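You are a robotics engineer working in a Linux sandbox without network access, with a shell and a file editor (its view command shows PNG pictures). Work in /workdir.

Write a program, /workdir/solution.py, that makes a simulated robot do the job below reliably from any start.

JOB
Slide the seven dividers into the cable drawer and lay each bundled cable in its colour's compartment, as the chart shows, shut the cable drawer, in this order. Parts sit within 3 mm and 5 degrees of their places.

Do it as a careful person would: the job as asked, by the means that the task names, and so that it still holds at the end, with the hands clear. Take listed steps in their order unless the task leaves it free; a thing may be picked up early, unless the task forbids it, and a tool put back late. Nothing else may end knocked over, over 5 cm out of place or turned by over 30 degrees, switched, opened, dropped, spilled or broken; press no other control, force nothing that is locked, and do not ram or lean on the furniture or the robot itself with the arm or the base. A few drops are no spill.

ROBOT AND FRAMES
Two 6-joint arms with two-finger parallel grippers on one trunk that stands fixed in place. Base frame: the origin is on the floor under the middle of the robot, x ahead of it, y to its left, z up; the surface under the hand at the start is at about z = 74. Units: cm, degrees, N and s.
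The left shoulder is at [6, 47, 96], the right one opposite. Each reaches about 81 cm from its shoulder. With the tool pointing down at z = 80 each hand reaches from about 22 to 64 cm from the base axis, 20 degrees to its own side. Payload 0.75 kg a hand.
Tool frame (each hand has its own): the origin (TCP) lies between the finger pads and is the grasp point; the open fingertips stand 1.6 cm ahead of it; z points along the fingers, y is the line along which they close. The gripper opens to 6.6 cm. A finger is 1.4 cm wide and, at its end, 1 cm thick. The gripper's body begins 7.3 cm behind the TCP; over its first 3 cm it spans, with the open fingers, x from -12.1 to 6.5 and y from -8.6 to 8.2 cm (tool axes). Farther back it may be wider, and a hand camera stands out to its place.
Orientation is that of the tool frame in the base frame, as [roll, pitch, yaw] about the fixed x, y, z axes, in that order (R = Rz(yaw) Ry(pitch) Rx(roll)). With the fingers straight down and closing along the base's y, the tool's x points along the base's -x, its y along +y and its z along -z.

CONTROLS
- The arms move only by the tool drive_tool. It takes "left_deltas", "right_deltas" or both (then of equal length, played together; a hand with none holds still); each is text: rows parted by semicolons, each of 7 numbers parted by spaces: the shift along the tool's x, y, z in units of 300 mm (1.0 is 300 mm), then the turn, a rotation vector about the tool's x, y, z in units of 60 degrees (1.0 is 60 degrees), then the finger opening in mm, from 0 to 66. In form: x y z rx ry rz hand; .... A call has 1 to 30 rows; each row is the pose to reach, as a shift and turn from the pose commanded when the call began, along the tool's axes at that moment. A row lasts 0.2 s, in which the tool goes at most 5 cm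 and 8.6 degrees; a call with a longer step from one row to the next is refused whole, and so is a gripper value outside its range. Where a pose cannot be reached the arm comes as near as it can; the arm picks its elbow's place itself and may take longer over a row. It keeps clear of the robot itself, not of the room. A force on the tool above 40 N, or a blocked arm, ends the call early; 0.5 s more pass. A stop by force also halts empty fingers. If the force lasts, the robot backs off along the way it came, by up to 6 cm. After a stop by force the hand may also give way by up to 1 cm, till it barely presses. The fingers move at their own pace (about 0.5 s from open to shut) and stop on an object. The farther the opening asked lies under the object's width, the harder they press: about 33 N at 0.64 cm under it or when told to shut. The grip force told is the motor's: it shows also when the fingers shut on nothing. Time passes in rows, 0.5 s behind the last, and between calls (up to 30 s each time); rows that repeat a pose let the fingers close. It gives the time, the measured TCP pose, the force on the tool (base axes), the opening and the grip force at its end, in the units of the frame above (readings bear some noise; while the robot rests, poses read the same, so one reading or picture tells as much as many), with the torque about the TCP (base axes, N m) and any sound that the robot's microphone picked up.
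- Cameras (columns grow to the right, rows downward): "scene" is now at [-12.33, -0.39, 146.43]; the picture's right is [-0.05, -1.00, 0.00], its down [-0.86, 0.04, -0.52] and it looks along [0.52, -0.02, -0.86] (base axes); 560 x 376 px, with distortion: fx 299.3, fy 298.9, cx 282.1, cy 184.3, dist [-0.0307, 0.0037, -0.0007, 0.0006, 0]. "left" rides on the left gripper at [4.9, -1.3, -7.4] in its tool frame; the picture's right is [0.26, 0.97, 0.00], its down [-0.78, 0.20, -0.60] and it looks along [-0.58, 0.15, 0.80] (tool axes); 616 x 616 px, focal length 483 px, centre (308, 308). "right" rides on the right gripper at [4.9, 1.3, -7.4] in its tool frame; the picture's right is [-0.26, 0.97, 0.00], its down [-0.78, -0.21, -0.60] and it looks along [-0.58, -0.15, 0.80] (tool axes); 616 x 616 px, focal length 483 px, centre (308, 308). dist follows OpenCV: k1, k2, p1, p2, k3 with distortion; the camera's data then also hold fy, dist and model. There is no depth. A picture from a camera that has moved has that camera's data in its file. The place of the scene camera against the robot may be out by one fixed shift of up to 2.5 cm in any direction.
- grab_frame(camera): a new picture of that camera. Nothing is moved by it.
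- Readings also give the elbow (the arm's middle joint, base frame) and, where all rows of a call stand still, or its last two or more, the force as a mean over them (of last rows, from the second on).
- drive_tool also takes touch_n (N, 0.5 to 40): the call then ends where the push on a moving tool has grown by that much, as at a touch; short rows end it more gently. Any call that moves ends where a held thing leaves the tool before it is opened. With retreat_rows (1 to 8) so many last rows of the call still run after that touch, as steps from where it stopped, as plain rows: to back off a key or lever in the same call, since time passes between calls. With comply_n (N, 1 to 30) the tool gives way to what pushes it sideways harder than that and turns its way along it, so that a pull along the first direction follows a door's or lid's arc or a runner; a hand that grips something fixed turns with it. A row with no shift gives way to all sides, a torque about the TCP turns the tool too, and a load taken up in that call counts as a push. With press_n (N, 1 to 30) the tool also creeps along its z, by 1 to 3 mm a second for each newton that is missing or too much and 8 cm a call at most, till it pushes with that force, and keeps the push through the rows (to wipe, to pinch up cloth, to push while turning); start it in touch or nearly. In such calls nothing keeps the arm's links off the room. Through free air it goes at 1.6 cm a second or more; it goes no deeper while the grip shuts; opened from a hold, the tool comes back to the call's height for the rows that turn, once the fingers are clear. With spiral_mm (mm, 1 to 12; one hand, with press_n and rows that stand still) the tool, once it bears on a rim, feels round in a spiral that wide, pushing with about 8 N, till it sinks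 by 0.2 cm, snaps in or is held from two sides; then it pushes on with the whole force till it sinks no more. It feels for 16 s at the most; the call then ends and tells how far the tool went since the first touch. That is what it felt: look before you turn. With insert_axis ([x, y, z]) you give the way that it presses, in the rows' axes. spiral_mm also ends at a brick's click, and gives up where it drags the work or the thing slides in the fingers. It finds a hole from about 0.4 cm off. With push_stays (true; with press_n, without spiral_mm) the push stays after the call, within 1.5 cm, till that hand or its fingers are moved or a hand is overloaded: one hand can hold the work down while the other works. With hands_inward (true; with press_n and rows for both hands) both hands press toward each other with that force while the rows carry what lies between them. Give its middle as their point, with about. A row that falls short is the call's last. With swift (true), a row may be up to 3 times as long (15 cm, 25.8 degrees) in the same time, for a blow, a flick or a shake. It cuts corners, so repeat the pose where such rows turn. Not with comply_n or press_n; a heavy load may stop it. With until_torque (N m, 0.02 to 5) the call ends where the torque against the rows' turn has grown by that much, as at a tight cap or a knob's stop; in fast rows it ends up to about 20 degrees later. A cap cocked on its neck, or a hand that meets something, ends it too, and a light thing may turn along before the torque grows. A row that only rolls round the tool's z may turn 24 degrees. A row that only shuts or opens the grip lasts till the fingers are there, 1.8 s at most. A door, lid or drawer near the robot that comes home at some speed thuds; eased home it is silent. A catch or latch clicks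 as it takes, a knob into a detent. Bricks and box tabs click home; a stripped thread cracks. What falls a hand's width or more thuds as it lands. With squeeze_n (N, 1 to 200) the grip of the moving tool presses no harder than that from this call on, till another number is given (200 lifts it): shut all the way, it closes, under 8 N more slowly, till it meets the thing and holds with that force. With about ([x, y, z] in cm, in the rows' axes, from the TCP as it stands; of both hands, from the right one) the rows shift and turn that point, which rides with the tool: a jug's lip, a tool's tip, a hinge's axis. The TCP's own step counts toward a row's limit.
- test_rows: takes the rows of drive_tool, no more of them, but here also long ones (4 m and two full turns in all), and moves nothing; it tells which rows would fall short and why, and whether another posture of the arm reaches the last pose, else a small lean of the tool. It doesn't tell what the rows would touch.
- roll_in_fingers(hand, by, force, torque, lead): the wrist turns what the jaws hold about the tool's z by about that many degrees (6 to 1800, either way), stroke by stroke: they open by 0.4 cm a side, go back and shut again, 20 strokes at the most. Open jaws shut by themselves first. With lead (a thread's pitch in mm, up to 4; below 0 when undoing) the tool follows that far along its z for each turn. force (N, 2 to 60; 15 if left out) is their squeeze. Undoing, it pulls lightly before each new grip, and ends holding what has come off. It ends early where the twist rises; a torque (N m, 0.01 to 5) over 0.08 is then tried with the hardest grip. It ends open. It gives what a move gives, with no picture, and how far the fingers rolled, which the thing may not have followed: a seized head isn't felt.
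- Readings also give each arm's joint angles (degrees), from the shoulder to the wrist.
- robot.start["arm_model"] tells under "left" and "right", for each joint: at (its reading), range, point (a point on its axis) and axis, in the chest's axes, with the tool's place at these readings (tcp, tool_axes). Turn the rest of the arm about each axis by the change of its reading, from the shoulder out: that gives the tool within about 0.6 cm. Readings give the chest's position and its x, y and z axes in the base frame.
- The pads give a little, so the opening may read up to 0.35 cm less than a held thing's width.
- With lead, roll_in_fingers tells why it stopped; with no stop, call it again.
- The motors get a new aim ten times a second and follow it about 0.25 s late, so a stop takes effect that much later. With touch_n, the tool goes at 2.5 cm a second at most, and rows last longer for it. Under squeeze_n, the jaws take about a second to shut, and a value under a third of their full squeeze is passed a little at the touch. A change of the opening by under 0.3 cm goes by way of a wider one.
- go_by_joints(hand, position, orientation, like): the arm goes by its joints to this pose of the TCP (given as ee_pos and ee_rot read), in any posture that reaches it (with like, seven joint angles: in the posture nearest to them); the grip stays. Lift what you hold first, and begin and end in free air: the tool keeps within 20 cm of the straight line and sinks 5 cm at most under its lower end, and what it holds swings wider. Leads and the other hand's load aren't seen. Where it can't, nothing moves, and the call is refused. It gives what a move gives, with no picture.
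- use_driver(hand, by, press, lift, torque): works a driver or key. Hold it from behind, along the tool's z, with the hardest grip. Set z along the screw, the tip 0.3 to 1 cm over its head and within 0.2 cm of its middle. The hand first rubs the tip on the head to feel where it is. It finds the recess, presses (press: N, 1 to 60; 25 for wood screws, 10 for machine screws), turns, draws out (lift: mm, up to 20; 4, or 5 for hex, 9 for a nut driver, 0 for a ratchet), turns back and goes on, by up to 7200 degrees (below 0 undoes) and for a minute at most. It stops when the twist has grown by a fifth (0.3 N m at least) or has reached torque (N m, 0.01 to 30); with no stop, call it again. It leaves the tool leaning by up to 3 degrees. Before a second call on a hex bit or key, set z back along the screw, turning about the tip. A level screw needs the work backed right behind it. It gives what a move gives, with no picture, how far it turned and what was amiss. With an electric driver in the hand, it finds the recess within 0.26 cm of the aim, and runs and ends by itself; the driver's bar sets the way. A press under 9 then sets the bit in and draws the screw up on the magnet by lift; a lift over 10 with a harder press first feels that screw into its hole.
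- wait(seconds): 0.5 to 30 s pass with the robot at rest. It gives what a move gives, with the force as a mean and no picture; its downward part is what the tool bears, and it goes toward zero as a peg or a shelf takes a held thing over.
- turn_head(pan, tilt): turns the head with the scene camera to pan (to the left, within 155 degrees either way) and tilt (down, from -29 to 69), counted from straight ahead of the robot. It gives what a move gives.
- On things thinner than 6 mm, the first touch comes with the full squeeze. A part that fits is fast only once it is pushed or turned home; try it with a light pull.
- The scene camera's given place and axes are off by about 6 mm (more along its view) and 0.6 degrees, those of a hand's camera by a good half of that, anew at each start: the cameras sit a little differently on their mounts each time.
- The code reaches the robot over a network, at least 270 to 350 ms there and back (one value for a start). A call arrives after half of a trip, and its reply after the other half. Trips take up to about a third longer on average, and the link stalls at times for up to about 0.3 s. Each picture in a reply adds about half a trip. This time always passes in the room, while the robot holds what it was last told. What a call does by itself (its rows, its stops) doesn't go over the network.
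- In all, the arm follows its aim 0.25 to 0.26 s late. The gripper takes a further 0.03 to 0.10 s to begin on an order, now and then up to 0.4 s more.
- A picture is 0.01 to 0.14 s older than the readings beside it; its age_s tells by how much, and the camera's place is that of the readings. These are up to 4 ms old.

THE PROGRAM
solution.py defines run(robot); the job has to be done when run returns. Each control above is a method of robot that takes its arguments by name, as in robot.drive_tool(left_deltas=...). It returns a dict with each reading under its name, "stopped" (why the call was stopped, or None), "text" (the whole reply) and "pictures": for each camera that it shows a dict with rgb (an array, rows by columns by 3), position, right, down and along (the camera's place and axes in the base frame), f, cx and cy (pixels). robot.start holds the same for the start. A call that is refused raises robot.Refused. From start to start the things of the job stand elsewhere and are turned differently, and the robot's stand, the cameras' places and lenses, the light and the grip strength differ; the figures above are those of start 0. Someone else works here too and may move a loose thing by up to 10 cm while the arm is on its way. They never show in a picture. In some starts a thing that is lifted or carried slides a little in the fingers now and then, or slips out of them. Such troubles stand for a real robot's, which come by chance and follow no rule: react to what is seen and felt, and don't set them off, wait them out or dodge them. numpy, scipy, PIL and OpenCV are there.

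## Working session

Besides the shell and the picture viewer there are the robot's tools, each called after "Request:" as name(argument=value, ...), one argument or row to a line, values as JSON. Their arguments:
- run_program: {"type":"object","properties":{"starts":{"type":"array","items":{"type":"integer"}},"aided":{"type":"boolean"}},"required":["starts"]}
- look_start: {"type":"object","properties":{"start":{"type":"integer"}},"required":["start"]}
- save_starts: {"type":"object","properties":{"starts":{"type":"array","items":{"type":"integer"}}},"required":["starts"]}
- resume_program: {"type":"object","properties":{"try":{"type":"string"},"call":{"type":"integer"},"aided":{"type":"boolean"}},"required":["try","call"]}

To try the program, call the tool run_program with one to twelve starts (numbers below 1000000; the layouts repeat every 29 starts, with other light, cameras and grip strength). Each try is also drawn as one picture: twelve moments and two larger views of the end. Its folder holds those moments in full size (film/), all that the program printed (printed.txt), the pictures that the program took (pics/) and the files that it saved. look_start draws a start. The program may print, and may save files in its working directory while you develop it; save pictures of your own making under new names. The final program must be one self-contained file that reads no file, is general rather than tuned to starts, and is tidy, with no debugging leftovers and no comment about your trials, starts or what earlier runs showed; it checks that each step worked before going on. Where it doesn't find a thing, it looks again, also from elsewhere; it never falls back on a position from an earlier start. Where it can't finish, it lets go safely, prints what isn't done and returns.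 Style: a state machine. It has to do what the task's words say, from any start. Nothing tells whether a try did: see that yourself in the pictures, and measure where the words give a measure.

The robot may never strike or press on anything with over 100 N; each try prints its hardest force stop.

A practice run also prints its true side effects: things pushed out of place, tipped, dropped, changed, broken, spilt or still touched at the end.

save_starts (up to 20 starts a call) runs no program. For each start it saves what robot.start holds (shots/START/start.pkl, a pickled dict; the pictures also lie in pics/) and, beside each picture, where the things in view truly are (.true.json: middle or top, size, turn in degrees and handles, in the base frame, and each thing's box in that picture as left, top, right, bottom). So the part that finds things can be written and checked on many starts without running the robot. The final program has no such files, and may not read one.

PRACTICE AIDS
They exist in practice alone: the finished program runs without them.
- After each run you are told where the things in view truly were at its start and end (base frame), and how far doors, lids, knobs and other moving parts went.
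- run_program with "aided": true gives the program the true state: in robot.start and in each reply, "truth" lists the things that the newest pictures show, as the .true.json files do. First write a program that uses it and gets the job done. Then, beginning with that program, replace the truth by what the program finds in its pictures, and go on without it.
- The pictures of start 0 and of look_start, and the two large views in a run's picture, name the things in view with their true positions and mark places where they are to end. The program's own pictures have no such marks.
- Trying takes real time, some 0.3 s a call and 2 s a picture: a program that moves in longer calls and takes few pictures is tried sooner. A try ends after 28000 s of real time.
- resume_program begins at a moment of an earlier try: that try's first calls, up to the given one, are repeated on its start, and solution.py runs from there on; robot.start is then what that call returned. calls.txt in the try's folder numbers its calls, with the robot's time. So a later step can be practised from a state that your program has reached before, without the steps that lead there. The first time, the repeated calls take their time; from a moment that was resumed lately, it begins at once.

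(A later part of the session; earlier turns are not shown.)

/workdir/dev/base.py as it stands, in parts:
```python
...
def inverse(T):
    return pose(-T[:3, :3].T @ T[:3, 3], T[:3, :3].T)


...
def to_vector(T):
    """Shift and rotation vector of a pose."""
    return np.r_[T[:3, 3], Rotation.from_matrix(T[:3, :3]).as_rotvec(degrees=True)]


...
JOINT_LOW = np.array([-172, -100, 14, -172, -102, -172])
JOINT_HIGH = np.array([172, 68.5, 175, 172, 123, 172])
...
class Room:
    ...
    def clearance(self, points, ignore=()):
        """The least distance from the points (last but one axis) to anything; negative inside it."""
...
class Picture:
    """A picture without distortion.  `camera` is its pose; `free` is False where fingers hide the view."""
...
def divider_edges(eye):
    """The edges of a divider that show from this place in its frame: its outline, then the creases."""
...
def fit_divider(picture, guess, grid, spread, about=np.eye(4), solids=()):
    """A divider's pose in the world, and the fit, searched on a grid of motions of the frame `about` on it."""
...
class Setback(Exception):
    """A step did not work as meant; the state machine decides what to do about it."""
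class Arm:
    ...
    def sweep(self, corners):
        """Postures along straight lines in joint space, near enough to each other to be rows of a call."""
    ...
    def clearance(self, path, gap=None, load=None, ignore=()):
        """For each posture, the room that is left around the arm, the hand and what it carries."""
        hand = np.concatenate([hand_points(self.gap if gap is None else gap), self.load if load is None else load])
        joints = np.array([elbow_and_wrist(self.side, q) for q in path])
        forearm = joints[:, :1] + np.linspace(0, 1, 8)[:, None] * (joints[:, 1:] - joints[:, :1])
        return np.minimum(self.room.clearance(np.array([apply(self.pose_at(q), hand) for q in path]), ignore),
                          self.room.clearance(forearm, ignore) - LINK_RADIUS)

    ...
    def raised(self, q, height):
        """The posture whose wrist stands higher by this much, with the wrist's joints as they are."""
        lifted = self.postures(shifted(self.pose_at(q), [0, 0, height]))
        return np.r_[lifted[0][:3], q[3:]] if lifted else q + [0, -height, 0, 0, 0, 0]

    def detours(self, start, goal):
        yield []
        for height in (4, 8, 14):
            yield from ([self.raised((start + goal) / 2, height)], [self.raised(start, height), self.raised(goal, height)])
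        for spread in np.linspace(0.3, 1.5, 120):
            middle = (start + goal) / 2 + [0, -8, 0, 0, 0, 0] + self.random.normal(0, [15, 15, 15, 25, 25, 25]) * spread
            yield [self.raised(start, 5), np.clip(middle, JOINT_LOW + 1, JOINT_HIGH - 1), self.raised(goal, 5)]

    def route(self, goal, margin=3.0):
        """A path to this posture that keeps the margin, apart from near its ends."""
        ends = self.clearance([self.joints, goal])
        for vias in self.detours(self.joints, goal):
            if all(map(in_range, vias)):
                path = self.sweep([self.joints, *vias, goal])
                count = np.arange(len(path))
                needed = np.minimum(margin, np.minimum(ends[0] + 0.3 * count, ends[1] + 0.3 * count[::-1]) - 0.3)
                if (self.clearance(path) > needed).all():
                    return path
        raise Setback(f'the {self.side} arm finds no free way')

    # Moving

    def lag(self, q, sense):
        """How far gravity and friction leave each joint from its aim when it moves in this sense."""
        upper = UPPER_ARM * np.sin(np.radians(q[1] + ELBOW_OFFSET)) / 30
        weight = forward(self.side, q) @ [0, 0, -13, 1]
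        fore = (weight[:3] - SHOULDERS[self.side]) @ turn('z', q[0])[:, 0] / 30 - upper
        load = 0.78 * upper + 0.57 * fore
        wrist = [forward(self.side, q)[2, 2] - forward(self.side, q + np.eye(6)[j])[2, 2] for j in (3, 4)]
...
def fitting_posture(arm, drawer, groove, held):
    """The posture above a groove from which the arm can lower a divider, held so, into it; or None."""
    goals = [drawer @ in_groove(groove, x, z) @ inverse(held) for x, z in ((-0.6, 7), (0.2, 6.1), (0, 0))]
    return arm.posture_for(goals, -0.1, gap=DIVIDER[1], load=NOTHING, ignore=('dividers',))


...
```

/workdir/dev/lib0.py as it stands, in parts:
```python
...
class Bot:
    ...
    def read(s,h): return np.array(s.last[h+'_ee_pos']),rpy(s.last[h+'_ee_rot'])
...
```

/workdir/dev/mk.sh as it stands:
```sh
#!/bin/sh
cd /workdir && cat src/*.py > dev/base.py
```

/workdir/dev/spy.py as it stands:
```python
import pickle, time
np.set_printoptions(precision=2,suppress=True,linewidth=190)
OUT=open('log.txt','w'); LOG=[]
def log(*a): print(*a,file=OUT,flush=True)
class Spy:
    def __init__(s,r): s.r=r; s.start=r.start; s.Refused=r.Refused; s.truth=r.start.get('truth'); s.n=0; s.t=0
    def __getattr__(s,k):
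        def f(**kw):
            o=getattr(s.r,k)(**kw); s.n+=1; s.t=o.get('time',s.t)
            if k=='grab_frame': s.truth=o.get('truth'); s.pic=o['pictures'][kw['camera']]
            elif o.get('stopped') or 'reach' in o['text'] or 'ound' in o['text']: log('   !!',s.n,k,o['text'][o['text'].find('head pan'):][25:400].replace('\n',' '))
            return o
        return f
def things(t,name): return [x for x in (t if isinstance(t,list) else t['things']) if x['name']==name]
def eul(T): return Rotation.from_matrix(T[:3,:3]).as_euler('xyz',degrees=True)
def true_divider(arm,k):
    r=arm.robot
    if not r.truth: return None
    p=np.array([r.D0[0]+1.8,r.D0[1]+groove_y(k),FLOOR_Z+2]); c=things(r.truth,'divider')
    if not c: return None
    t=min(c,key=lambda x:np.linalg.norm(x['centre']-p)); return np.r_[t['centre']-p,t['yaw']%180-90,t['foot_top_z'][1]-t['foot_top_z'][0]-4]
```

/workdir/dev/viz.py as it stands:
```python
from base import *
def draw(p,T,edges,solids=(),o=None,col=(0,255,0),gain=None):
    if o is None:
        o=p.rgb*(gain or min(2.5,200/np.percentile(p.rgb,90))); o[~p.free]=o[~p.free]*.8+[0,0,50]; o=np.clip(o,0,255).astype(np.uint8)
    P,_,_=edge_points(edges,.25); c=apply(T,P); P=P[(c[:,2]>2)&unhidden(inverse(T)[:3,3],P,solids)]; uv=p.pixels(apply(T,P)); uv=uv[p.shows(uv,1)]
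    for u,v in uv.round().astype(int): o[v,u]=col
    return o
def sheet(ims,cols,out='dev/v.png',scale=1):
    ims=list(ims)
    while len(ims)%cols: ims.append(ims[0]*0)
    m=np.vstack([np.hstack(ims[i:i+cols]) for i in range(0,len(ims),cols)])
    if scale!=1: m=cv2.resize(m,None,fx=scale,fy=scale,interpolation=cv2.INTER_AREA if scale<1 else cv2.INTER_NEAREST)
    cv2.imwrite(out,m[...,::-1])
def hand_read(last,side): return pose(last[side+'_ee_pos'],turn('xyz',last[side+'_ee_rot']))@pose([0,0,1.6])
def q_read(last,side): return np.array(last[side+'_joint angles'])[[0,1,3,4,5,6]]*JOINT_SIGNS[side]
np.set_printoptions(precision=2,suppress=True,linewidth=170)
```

View /workdir/dev/m.png

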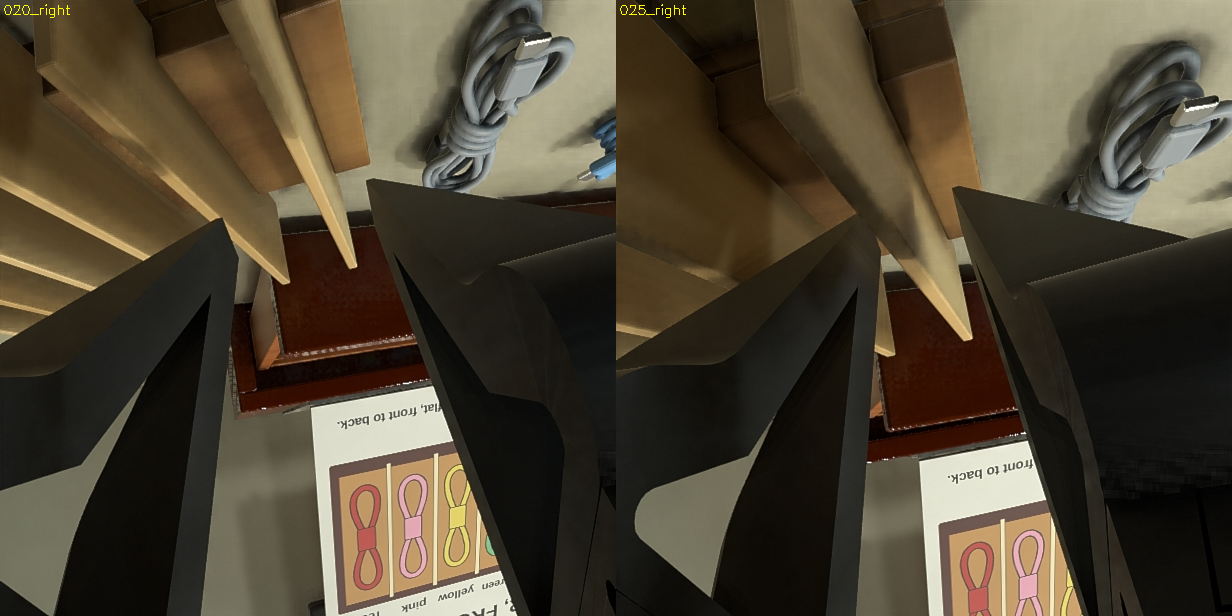

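```bash
cd /workdir; cat >> dev/spy.py <<'EOF'
DUMP=open('dump.pkl','wb')
class Ref:
    pass
def slim(x):
    if isinstance(x,Picture): return ('PIC',dict({k:v for k,v in x.__dict__.items() if k not in('rgb','free')},free=np.packbits(x.free),shape=x.free.shape))
    if isinstance(x,np.ndarray) and x.ndim==3 and len(x)>200: return ('GRID',next((k for k,v in globals().items() if v is x),None))
    return x
def dump(tag,*a,**k): pickle.dump((tag,[slim(x) for x in a],{n:slim(x) for n,x in k.items()}),DUMP); DUMP.flush()
def dumped(name):
    f=globals()[name]
    def g(*a,**k): dump(name,*a,**k); return f(*a,**k)
    globals()[name]=g
for n_ in ('fit_divider','fit_drawer','fit_cable'):
    if n_ in globals(): dumped(n_)
_init=Picture.__init__
def _init2(s,d): _init(s,d); s.index=d.get('index'); s.truth=d.get('truth')
Picture.__init__=_init2
EOF
sed -i "s/if k=='grab_frame': s.truth=o.get('truth'); s.pic=o\['pictures'\]\[kw\['camera'\]\]/if k=='grab_frame': s.truth=o.get('truth'); s.pic=o['pictures'][kw['camera']]; s.pic['index']=s.grabs; s.pic['truth']=s.truth; s.grabs+=1/; s/s.n=0; s.t=0/s.n=0; s.t=0; s.grabs=0/" dev/spy.py
cat >> dev/viz.py <<'EOF'
import pickle, glob, json, base
from PIL import Image
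def load_pic(png):
    d=json.load(open(png[:-4]+'.json')); d['rgb']=np.array(Image.open(png).convert('RGB')); return Picture(d)
def replay(run,tag=None):
    files=sorted((f for f in glob.glob(f'/workdir/runs/{run}/pics/*.png') if '/000_' not in f),key=lambda f:int(f.split('/')[-1].split('_')[0])); f=open(f'/workdir/runs/{run}/dump.pkl','rb')
    def fat(x):
        if isinstance(x,tuple) and len(x)==2 and isinstance(x[0],str):
            if x[0]=='GRID': return getattr(base,x[1]) if x[1] else None
            if x[0]=='PIC':
                d=dict(x[1]); p=load_pic(files[d['index']]); sh=d.pop('shape'); d['free']=np.unpackbits(d['free'])[:sh[0]*sh[1]].reshape(sh).astype(bool); p.__dict__.update(d); p.file=files[d['index']]; return p
        return x
    while True:
        try: t,a,k=pickle.load(f)
        except EOFError: return
        if tag is None or t==tag: yield t,[fat(x) for x in a],{n:fat(x) for n,x in k.items()}
EOF
cat runs/013_start0/pics/020_right.json | head -c 600
python - <<'EOF'
s=open('/workdir/src/g_arm.py').read()
a=s.index('    def route'); b=s.index('    # Moving')
s=s[:a]+'''    def route(self, goal):
        """A path to this posture that keeps a margin, which narrows towards its ends."""
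        ends = self.clearance([self.joints, goal])
        for margin, tries in ((3.0, 20), (1.5, 60), (0.7, 150)):
            for vias in self.detours(self.joints, goal, tries):
                path = self.sweep([self.joints, *vias, goal])
                growth = 0.1 * margin * (np.arange(len(path)) - 1)
                needed = np.minimum(margin, np.minimum(ends[0] + growth, ends[1] + growth[::-1]))
                if all(map(in_range, vias)) and (self.clearance(path) > needed).all():
                    return path
        raise Setback(f'the {self.side} arm finds no free way')

'''+s[b:]
s=s.replace("def detours(self, start, goal):","def detours(self, start, goal, tries):").replace("np.linspace(0.3, 1.5, 120)","np.linspace(0.3, 1.5, tries)")
s=s.replace('''            yield [self.raised(start, 5), np.clip(middle, JOINT_LOW + 1, JOINT_HIGH - 1), self.raised(goal, 5)]''','''            middle = np.clip(middle, JOINT_LOW + 1, JOINT_HIGH - 1)
            yield [self.raised(start, 4), middle, self.raised(goal, 4)] if self.random.random() < 0.5 else [middle]''')
open('/workdir/src/g_arm.py','w').write(s)
s=open('/workdir/src/h_dividers.py').read()
s=s.replace("((-0.6, 7), (0.2, 6.1), (0, 0))","((-1.2, 7.2), (0.2, 6.1), (0, 0))")
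open('/workdir/src/h_dividers.py','w').write(s)
EOF
sh dev/mk.sh; cat dev/base.py dev/spy.py dev/x_ins.py > solution.py
```

```text
{"position": [22.84, -35.14, 84.42], "right": [-0.0849, 0.9711, 0.2234], "down": [0.2742, -0.1928, 0.9422], "along": [0.9579, 0.1412, -0.25], "f": 483.1, "cx": 308.0, "cy": 308.0, "age_s": 0.025}
```

Request:
run_program(
  starts=[0],
  aided=true,
)

```text
start 0: the program crashed; ended at 430 s after 213 calls; force stops 0; side effects: divider is still touched; picture: runs/014_start0/film.png
truly, at the start (base frame, cm): divider middle [35.3, -31.3, 76.6], turned -68.0 degrees; divider middle [36.5, -34.1, 76.6], turned -68.0 degrees; divider middle [37.7, -37.0, 76.6], turned -68.0 degrees; divider middle [38.9, -39.9, 76.6], turned -68.0 degrees; divider middle [40.1, -42.7, 76.6], turned -68.0 degrees; divider middle [41.2, -45.6, 76.6], turned -68.0 degrees; divider middle [42.4, -48.4, 76.6], turned -68.0 degrees; bundled cable middle [43.8, -2.3, 75.1], turned 103.0 degrees; bundled cable middle [37.0, -24.3, 75.1], turned 7.0 degrees; bundled cable middle [33.8, 38.1, 75.1], turned -102.0 degrees; bundled cable middle [36.1, -15.2, 75.1], turned 168.0 degrees; bundled cable middle [36.0, 8.8, 75.1], turned -168.0 degrees; bundled cable middle [42.5, 22.7, 75.1], turned -152.0 degrees; bundled cable middle [29.9, -2.6, 75.1], turned -70.0 degrees; bundled cable middle [45.7, 41.1, 75.1], turned 167.0 degrees; cable drawer middle [53.4, -6.5, 77.1], slid to 17.0 (shut 0.0, open 17.0)
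truly, at the end (base frame, cm): divider middle [55.2, -0.4, 77.8], turned -90.0 degrees; divider middle [55.3, -6.4, 77.8], turned -90.0 degrees; divider middle [55.2, -12.4, 77.8], turned -90.0 degrees; divider middle [55.2, -18.5, 77.8], turned -90.0 degrees; divider middle [54.4, 5.6, 82.7], turned 91.0 degrees; divider middle [42.4, -48.9, 76.6], turned -69.0 degrees; bundled cable middle [43.8, -2.3, 75.1], turned 103.0 degrees; bundled cable middle [37.0, -24.3, 75.1], turned 7.0 degrees; bundled cable middle [33.8, 38.1, 75.1], turned -102.0 degrees; bundled cable middle [36.1, -15.2, 75.1], turned 168.0 degrees; bundled cable middle [36.0, 8.8, 75.1], turned -168.0 degrees; bundled cable middle [42.5, 22.7, 75.1], turned -152.0 degrees; bundled cable middle [29.9, -2.6, 75.1], turned -70.0 degrees; bundled cable middle [45.7, 41.1, 75.1], turned 167.0 degrees; cable drawer middle [53.4, -6.5, 77.1], slid to 17.0 (shut 0.0, open 17.0); slotted block middle [39.1, -40.1, 74.9], turned -69.0 degrees
truly, parts that move: cable drawer slides from 0 (shut) to 170 (open) mm: 170 at the start, 169.7 to 170 on the way, 170 at the end
Traceback (most recent call last):
  File "solution.py", line 948, in run
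    a.travel(fitting_posture(a,D,k,a.held)); ins=Insertion(a,D,k,COLOURS,filled); ins.run()
                                                                                  ~~~~~~~^^
  File "solution.py", line 851, in run
    self.steer(0.1, 4.6, lambda feet: np.abs(feet[:, 1]).max() < 0.12 and feet[:, 2].max() < 5.3)
    ~~~~~~~~~~^^^^^^^^^^^^^^^^^^^^^^^^^^^^^^^^^^^^^^^^^^^^^^^^^^^^^^^^^^^^^^^^^^^^^^^^^^^^^^^^^^^
  File "solution.py", line 844, in steer
    raise Setback('the divider does not come to rest above its groove')
<run_path>.Setback: the divider does not come to rest above its groove
```

```bash
cd /workdir; cat runs/014_start0/log.txt | cut -c1-200 | head -70
```

```text
cal 3 [-1.21  0.18 -0.13  3.75  2.75  2.78] [ 0.89 -0.2  -0.07] [ 4.11 -1.21 -8.76] [0.09 0.15 0.08 0.48 0.12 0.19]
cal 3 [ 0.45  0.09 -0.04 -1.93 -1.2  -3.85] [-0.51  0.28 -0.06] [ 4.25  1.45 -9.06] [0.21 0.05 0.14 0.14 0.28 0.04]
{0: ('left', [0]), 1: ('left', [0]), 2: ('right', [0]), 3: ('right', [0]), 4: ('right', [0]), 5: ('right', [0]), 6: ('right', [0])}
divider [35.3, -31.3, 76.6] to 2 right 14 31.9
  take 16 [ 0.32  0.24 -0.28  0.12 -1.27  0.46] 336 0.9 hand [-0.85 -0.06 -3.91  0.29 -0.28  0.65]
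  take 20 [ 0.36  0.13 -0.19 -0.64 -1.12  1.03] 309 0.84 hand [-0.17  0.13  0.17 -0.17 -0.77  1.07]
     held [-0.36  0.01  0.26 -0.22  0.68 -0.37] 156 0.98
    sight 26 [-8.75  0.14  8.37] [6.15 0.22 8.19] 215 true [-1.4  0.2  8.1  0.   0.2] F [-12.2 -17.8   0.5]
     held [-0.02 -0.02 -0.05  0.34 -0.09 -0.02] 159 0.98
    sight 28 [-6.98  0.12  6.97] [7.92 0.15 7.04] 196 true [0.4 0.1 6.9 0.  0. ] F [-14.3 -17.3   1. ]
     held [ 0.03  0.03  0.06 -0.39 -0.01  0.06] 157 0.98
    sight 30 [-7.09  0.19  5.34] [7.81 0.27 5.29] 181 true [0.2 0.2 5.1 0.  0.1] F [2.2 3.  3.5]
     held [-0.15  0.02  0.04 -0.23  0.05 -0.  ] 157 0.99
    sight 32 [-7.35  0.18  5.12] [7.55 0.21 5.03] 175 true [0.1 0.2 4.8 0.  0.1] F [11.2 15.6 -6. ]
     held [ 0.14 -0.01 -0.02  0.19 -0.09  0.03] 162 1.0
    sight 34 [-7.15  0.11  5.05] [7.75 0.17 5.03] 175 true [0.2 0.1 4.8 0.  0. ] F [15.7 21.9 -5.5]
     held [-0.05 -0.02 -0.04  0.22  0.1  -0.03] 158 0.96
    sight 36 [-7.23  0.07  4.77] [7.67 0.04 4.63] 169 true [0.2 0.1 4.5 0.  0.1] F [-12.  -15.6   1.6]
     held [-0.03  0.01  0.01  0.14  0.05  0.06] 157 0.96
    sight 38 [-7.47 -0.04  2.74] [7.43 0.01 2.73] False true [-0.1  0.   2.5  0.   0.1] F [ -7.6 -12.8   3.4]
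    seat 2 [-7.45  6.02  0.15] [7.45 6.01 0.14] 147 0.99
  end 43 187 [0.15 0.14] [0.  0.1 0.  0.  0. ]
divider [36.5, -34.1, 76.6] to 3 right 43 86.6
  take 45 [ 0.82  0.11 -0.31  0.28  0.07  0.39] 343 0.89 hand [-0.41  0.09 -4.4   0.23 -1.49  0.26]
  take 49 [ 1.11  0.03 -0.23 -0.2  -0.27  0.61] 349 0.88 hand [ 0.1   0.16 -0.03 -0.56  0.01  0.43]
     held [-0.51  0.01 -0.21 -0.23  3.24 -0.32] 164 0.93
    sight 53 [-9.02  0.16  8.43] [5.86 0.18 7.58] 216 true [0.  6.1 0.  0.  0. ] F [0.4 1.3 3.7]
     held [-0.78  0.01  0.01 -0.09  0.04  0.  ] 171 0.97
    sight 55 [-7.76  0.13  6.96] [7.14 0.2  6.91] 178 true [0.  6.1 0.  0.  0. ] F [ -8.5 -11.6   2.4]
     held [ 0.02 -0.01 -0.02  0.11 -0.    0.01] 173 0.99
    sight 57 [-7.15  0.06  6.4 ] [7.75 0.12 6.36] 173 true [0.  6.1 0.  0.  0. ] F [-11.  -12.2   1.9]
     held [ 0.02 -0.01 -0.02  0.1   0.02  0.01] 176 1.0
    sight 59 [-7.11  0.16  4.92] [7.79 0.17 4.88] 175 true [0.3 0.2 4.7 0.  0.1] F [0.5 0.6 2.2]
     held [-0.02  0.    0.01 -0.11  0.05 -0.01] 175 0.99
    sight 61 [-7.35 -0.06  4.51] [ 7.55 -0.06  4.33] 160 true [0.  0.  4.2 0.  0.1] F [-1.6 -2.3  2.1]
     held [-0.03  0.01  0.02  0.11  0.06  0.02] 176 1.0
    sight 63 [-7.51  0.    2.82] [7.39 0.04 2.77] False true [-0.1  0.   2.6  0.   0.1] F [-5.2 -6.3  4.8]
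    seat 3 [-7.44  0.04  0.04] [7.46 0.01 0.11] 149 0.99
  end 68 197 [0.04 0.11] [0.1 0.1 0.  0.  0. ]
divider [37.7, -37.0, 76.6] to 4 right 68 137.0
  take 70 [ 0.18  0.17 -0.22 -0.    0.73  0.3 ] 325 0.86 hand [-0.75 -0.08 -3.85 -0.09 -1.96  0.49]
  take 74 [ 0.07  0.13 -0.13 -0.82 -0.64  0.71] 325 0.84 hand [-0.42  0.09  0.2  -0.62  0.89  0.75]
     held [-0.13 -0.01  0.15 -0.01  0.15 -0.37] 157 0.98
    sight 79 [-8.45  0.18  8.06] [6.45 0.23 7.99] 209 true [0.1 6.1 0.  0.  0. ] F [-6.8 -8.3  1.5]
     held [-0.02  0.01  0.03 -0.1  -0.11  0.  ] 156 0.99
    sight 81 [-7.01  0.09  6.81] [7.89 0.13 6.84] 189 true [0.1 6.1 0.  0.  0. ] F [-10.7  -8.8   3. ]
     held [-0.    0.01  0.01 -0.07 -0.05  0.05] 156 0.99
    sight 83 [-7.16  0.26  5.14] [7.74 0.33 5.15] 169 true [0.2 0.3 5.  0.  0. ] F [1.3 3.3 3.5]
     held [-0.01 -0.   -0.01 -0.02  0.11 -0.  ] 157 1.0
    sight 85 [-7.3   0.09  4.75] [7.6  0.16 4.59] 154 true [0.1 0.1 4.5 0.  0.2] F [-3.8 -2.9  3.1]
     held [ 0.    0.    0.   -0.   -0.01  0.01] 157 1.0
    sight 87 [-7.32  0.05  4.69] [7.58 0.12 4.51] 155 true [0.1 0.1 4.4 0.  0.2] F [2.5 1.5 3.7]
     held [-0.03  0.    0.01  0.1   0.03 -0.05] 146 0.92
    sight 89 [-7.5  -0.03  2.78] [ 7.4  -0.01  2.71] False true [-0.1  0.   2.6  0.   0. ] F [3.1 3.1 5.4]
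    seat 4 [-7.45 -5.98  0.18] [ 7.45 -6.    0.15] 140 0.95
  end 94 228 [0.18 0.15] [0.1 0.1 0.  0.  0. ]
divider [38.9, -39.9, 76.6] to 5 right 94 191.6
  take 96 [ 0.12  0.18 -0.28 -0.22  1.19  0.26] 356 0.95 hand [-0.8  -0.08 -3.73 -0.11 -2.71  0.55]
  take 100 [-0.05  0.2  -0.09 -1.03 -0.41  0.57] 310 0.83 hand [-0.4   0.01  0.31 -0.7   0.82  1.07]
     held [-0.04 -0.    0.12  0.13 -0.27 -0.28] 161 0.98
    sight 106 [-8.51  0.16  7.96] [6.39 0.24 8.02] 209 true [0.1 6.1 0.  0.  0. ] F [-8.4 -7.7  1.1]
     held [-0.07  0.01  0.03 -0.29  0.21 -0.05] 164 1.0
    sight 108 [-7.14  0.14  6.83] [7.76 0.2  6.75] 194 true [0.1 6.1 0.  0.  0. ] F [-9.2 -6.8  1.9]
     held [ 0.14 -0.    0.01 -0.05 -0.15  0.03] 162 1.0
    sight 110 [-7.16  0.2   4.95] [7.74 0.27 4.88] 168 true [0.2 0.2 4.8 0.  0.1] F [-1.5 -0.4  3.6]
     held [-0.2   0.03  0.07 -0.37  0.11  0.  ] 162 0.99
    sight 112 [-7.41  0.1   4.89] [7.49 0.14 4.81] 165 true [0.1 0.1 4.6 0.  0.1] F [1.5 1.7 3.6]
     held [ 0.17 -0.02 -0.05  0.28 -0.12  0.03] 161 0.99
    sight 114 [-7.2   0.04  4.53] [7.7  0.09 4.45] 159 true [0.2 0.1 4.3 0.  0.2] F [1.8 1.  3.2]
     held [-0.13  0.01  0.01 -0.02  0.1   0.02] 160 0.99
```

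```bash
cd /workdir; cat runs/014_start0/log.txt | cut -c1-200 | tail -n +71; ls runs/014_start0/pics | grep png | tail -30 | tr '\n' ' '
```

```text
    sight 116 [-7.56 -0.04  2.74] [ 7.34 -0.01  2.65] False true [0.  0.  2.5 0.  0.2] F [3.4 1.2 3.8]
    seat 5 [ -7.47 -12.     0.16] [  7.43 -12.03   0.01] 149 1.0
  end 121 217 [0.16 0.01] [0. 0. 0. 0. 0.]
divider [40.1, -42.7, 76.6] to 0 left 121 240.9
  take 123 [ 1.6   0.03 -0.17 -0.87  1.99 -0.56] 359 0.78 hand [ 0.61 -0.18 -4.52 -1.01 -3.53  0.64]
  take 127 [ 1.75 -0.17 -0.4  -0.87 -0.    0.22] 316 0.78 hand [-0.43  0.32 -0.19  0.3   1.29  0.71]
     held [-0.51 -0.02  0.39 -0.11 -0.38 -0.47] 178 0.98
  take 137 [ 1.68  0.46 -1.2  -1.75 -0.75  0.66] 319 0.83 hand [-0.21 -0.47 -6.14 -1.35 -0.26  2.25]
  take 141 [ 2.24  0.49 -0.86 -4.17 -0.57  0.64] 331 0.81 hand [ 0.47  0.1  -0.22 -1.89 -0.44  1.78]
     held [-0.07  0.01  0.8  -0.01 -0.18  0.48] 147 0.92
    sight 149 [-8.47 -0.57  9.22] [ 6.43 -0.58  9.16] 178 true [-2.  -0.5  9.1  0.   0. ] F [-0.9  0.5  3.9]
     held [-0.73  0.02 -0.07 -0.46 -0.11 -0.05] 156 0.96
    sight 151 [-7.85 -0.32  7.06] [ 7.05 -0.32  7.04] 167 true [-0.6 -0.2  7.   0.   0. ] F [-9.   8.4  2.5]
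     held [ 0.11  0.05 -0.12 -0.78 -0.01 -0.01] 157 0.94
    sight 153 [-7.08 -0.18  6.5 ] [ 7.82 -0.24  6.42] 166 true [ 0.  -0.1  6.5  0.   0.1] F [-10.2  11.3   1.3]
     held [-0.23 -0.07  0.19  1.22  0.06  0.05] 157 0.98
    sight 155 [-7.41 -0.22  5.3 ] [ 7.49 -0.19  5.19] 153 true [-0.1 -0.1  5.1  0.   0.1] F [ 1.3 -1.6  4. ]
     held [-0.03 -0.01  0.03  0.17  0.02  0.  ] 152 0.97
    sight 157 [-7.3  -0.25  4.97] [ 7.6  -0.25  4.82] 146 true [ 0.1 -0.1  4.8  0.   0.1] F [ 1.7 -2.9  2.8]
     held [-0.01 -0.    0.01  0.06  0.03  0.01] 150 0.96
    sight 159 [-7.45 -0.1   4.65] [ 7.45 -0.09  4.47] None true [-0.1  0.   4.4  0.   0.1] F [ 2.6 -2.7  3.5]
     held [-0.06  0.    0.03 -0.05  0.01  0.37] 147 0.94
    sight 161 [-7.52 -0.16  2.87] [ 7.38 -0.01  2.84] False true [-0.1  0.1  2.7  0.   0.1] F [ 4.6 -3.2  5.5]
    seat 0 [-7.43 17.98 -0.12] [ 7.47 17.96  0.03] 312 1.0
  end 166 163 [-0.12  0.03] [0. 0. 0. 0. 0.]
divider [41.2, -45.6, 76.6] to 1 left 167 338.8
  take 169 [ 1.96 -0.28 -0.52  0.01  1.16 -0.07] 371 0.8 hand [ 0.53  0.34 -5.02 -0.23 -2.38  0.07]
  take 173 [ 1.11 -0.28 -0.29  0.18  1.66 -1.12] 282 0.79 hand [-0.79 -0.12  0.91 -0.8  -1.49 -0.47]
     held [ 0.45 -0.02  0.28 -0.1  -1.91 -0.45] 171 0.94
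  take 183 [ 3.58  0.61 -1.76 -2.9  -1.    0.62] 366 0.87 hand [ 0.83 -0.71 -7.64 -2.18  0.42  2.66]
  take 187 [ 4.39  0.57 -1.74 -1.34  0.19  0.67] 322 0.76 hand [ 0.43  0.16 -0.61  1.19 -1.4  -0.82]
     held [-0.16 -0.03  0.13  0.18 -0.53  0.96] 43 0.27
     held [-0.87 -0.01  1.86  0.31 -0.73  0.6 ] 125 0.8
    sight 195 [-9.32 -0.29 10.1 ] [ 5.58 -0.24 10.3 ] None true [ 0.  -5.9  0.   0.   0. ] F [-9.8 11.2  1.7]
     held [-0.82  0.   -0.   -0.29 -0.27 -0.16] 136 0.87
    sight 197 [-7.8  -0.3   7.23] [ 7.1  -0.4   7.23] 129 true [ 0.  -5.9  0.   0.   0. ] F [-10.4  12.2   2.6]
     held [-0.37  0.01 -0.02 -0.17  0.04  0.01] 144 0.91
    sight 199 [-7.48 -0.34  6.88] [ 7.42 -0.31  6.74] 118 true [ 0.  -5.9  0.   0.   0. ] F [-11.   14.4   1.6]
     held [ 0.06  0.01 -0.02 -0.22  0.02  0.03] 143 0.91
    sight 201 [-7.1  -0.26  6.68] [ 7.8  -0.24  6.63] 116 true [ 0.  -5.9  0.   0.   0. ] F [-6.6  6.4  4.1]
     held [-0.17  0.01 -0.02 -0.13  0.2  -0.15] 149 0.93
    sight 203 [-7.27 -0.31  5.74] [ 7.63 -0.41  5.74] 100 true [-0.5 -0.3  5.7  0.   0.1] F [ 0.9 -3.4  8.5]
     held [ 0.1  -0.05  0.01  0.89  4.02  0.61] 143 0.86
    sight 205 [-7.1  -0.29  5.81] [ 7.76 -0.08  4.75] None true [-0.4 -0.1  5.2  1.   0.9] F [-6.4  8.3  8.4]
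     held [-0.15  0.01 -0.03 -0.09  0.79 -0.33] 149 0.9
    sight 207 [-7.26 -0.21  5.87] [ 7.64 -0.27  5.65] None true [-0.5 -0.2  5.6  0.   0.1] F [ 12.9 -15.4  -3.9]
     held [ 0.3  -0.05 -0.05  0.68  5.01  0.14] 136 0.76
    sight 209 [-6.91 -0.19  5.76] [ 7.93 -0.1   4.41] None true [-0.5  0.   5.   1.   1.3] F [ 1.7 -1.3 10.1]
     held [-0.11  0.04 -0.14 -0.21  1.42 -0.15] 124 0.81
    sight 211 [-7.26 -0.06  5.81] [ 7.63 -0.09  5.43] None true [-0.8  0.   5.5  0.   0.2] F [10.2 -9.6 -1.8]
     held [ 0.01  0.02 -0.27  0.29  6.57  0.24] 162 0.84
    sight 213 [-7.24 -0.03  5.64] [7.56 0.13 3.92] None true [-0.7  0.1  4.9  1.   1.5] F [ 2.7  2.  10.7]
141_right.png 147_right.png 149_right.png 154_right.png 162_right.png 165_left.png 170_left.png 179_left.png 181_left.png 183_left.png 186_left.png 188_left.png 190_left.png 192_left.png 198_left.png 201_right.png 205_right.png 213_right.png 217_left.png 221_left.png 230_left.png 232_left.png 234_left.png 236_left.png 238_left.png 241_left.png 243_left.png 245_left.png 247_left.png 249_left.png 
```

```bash
cd /workdir/dev; cat > t_rep.py <<'EOF'
from viz import *
import sys
run=sys.argv[1]; want=[int(x) for x in sys.argv[2:]]; ims=[]
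for t,a,k in replay(run,'fit_divider'):
    p=a[0]; n=int(p.file.split('/')[-1][:3])
    if n not in want: continue
    G,f=fit_divider(*a,**k); T=inverse(p.camera)@G; o,c=divider_edges(inverse(T)[:3,3]); print(n,to_vector(inverse(a[1])@G),f.count,f.share,'eye',inverse(T)[:3,3])
    im=draw(p,T,o); im=draw(p,T,c,o=im,col=(255,0,255)); ims.append(im[:400,130:500])
sheet(ims,4,'/workdir/dev/v.png',1.1)
EOF
python t_rep.py 014_start0 154 162 165 170 201 205 217 221
```

```text
154 [ 0.16 -0.19 -0.22 -0.   -2.    0.77] 316 0.7841191066997518 eye [-13.49   1.87   4.38]
162 [-0.51 -0.02  0.39 -0.11 -0.38 -0.47] 178 0.978021978021978 eye [-13.15   1.35   3.34]
165 [ 1.68  0.46 -1.2  -1.75 -0.75  0.66] 319 0.8285714285714286 eye [-15.05  -1.73   9.61]
170 [ 0.57  0.02  0.34 -2.42  0.2  -0.  ] 331 0.8073170731707318 eye [-11.76  -1.26   4.6 ]
201 [ 1.96 -0.28 -0.52  0.01  1.16 -0.07] 371 0.803030303030303 eye [-17.93   1.76   6.28]
205 [-0.85  0.    0.22  0.19  0.5  -1.05] 282 0.7921348314606742 eye [-12.61   1.18   3.45]
217 [ 3.58  0.61 -1.76 -2.9  -1.    0.62] 366 0.8714285714285714 eye [-16.76  -2.06  10.17]
221 [ 0.81 -0.05  0.    1.57  1.17  0.07] 322 0.7612293144208038 eye [-12.05  -0.93   4.87]
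```

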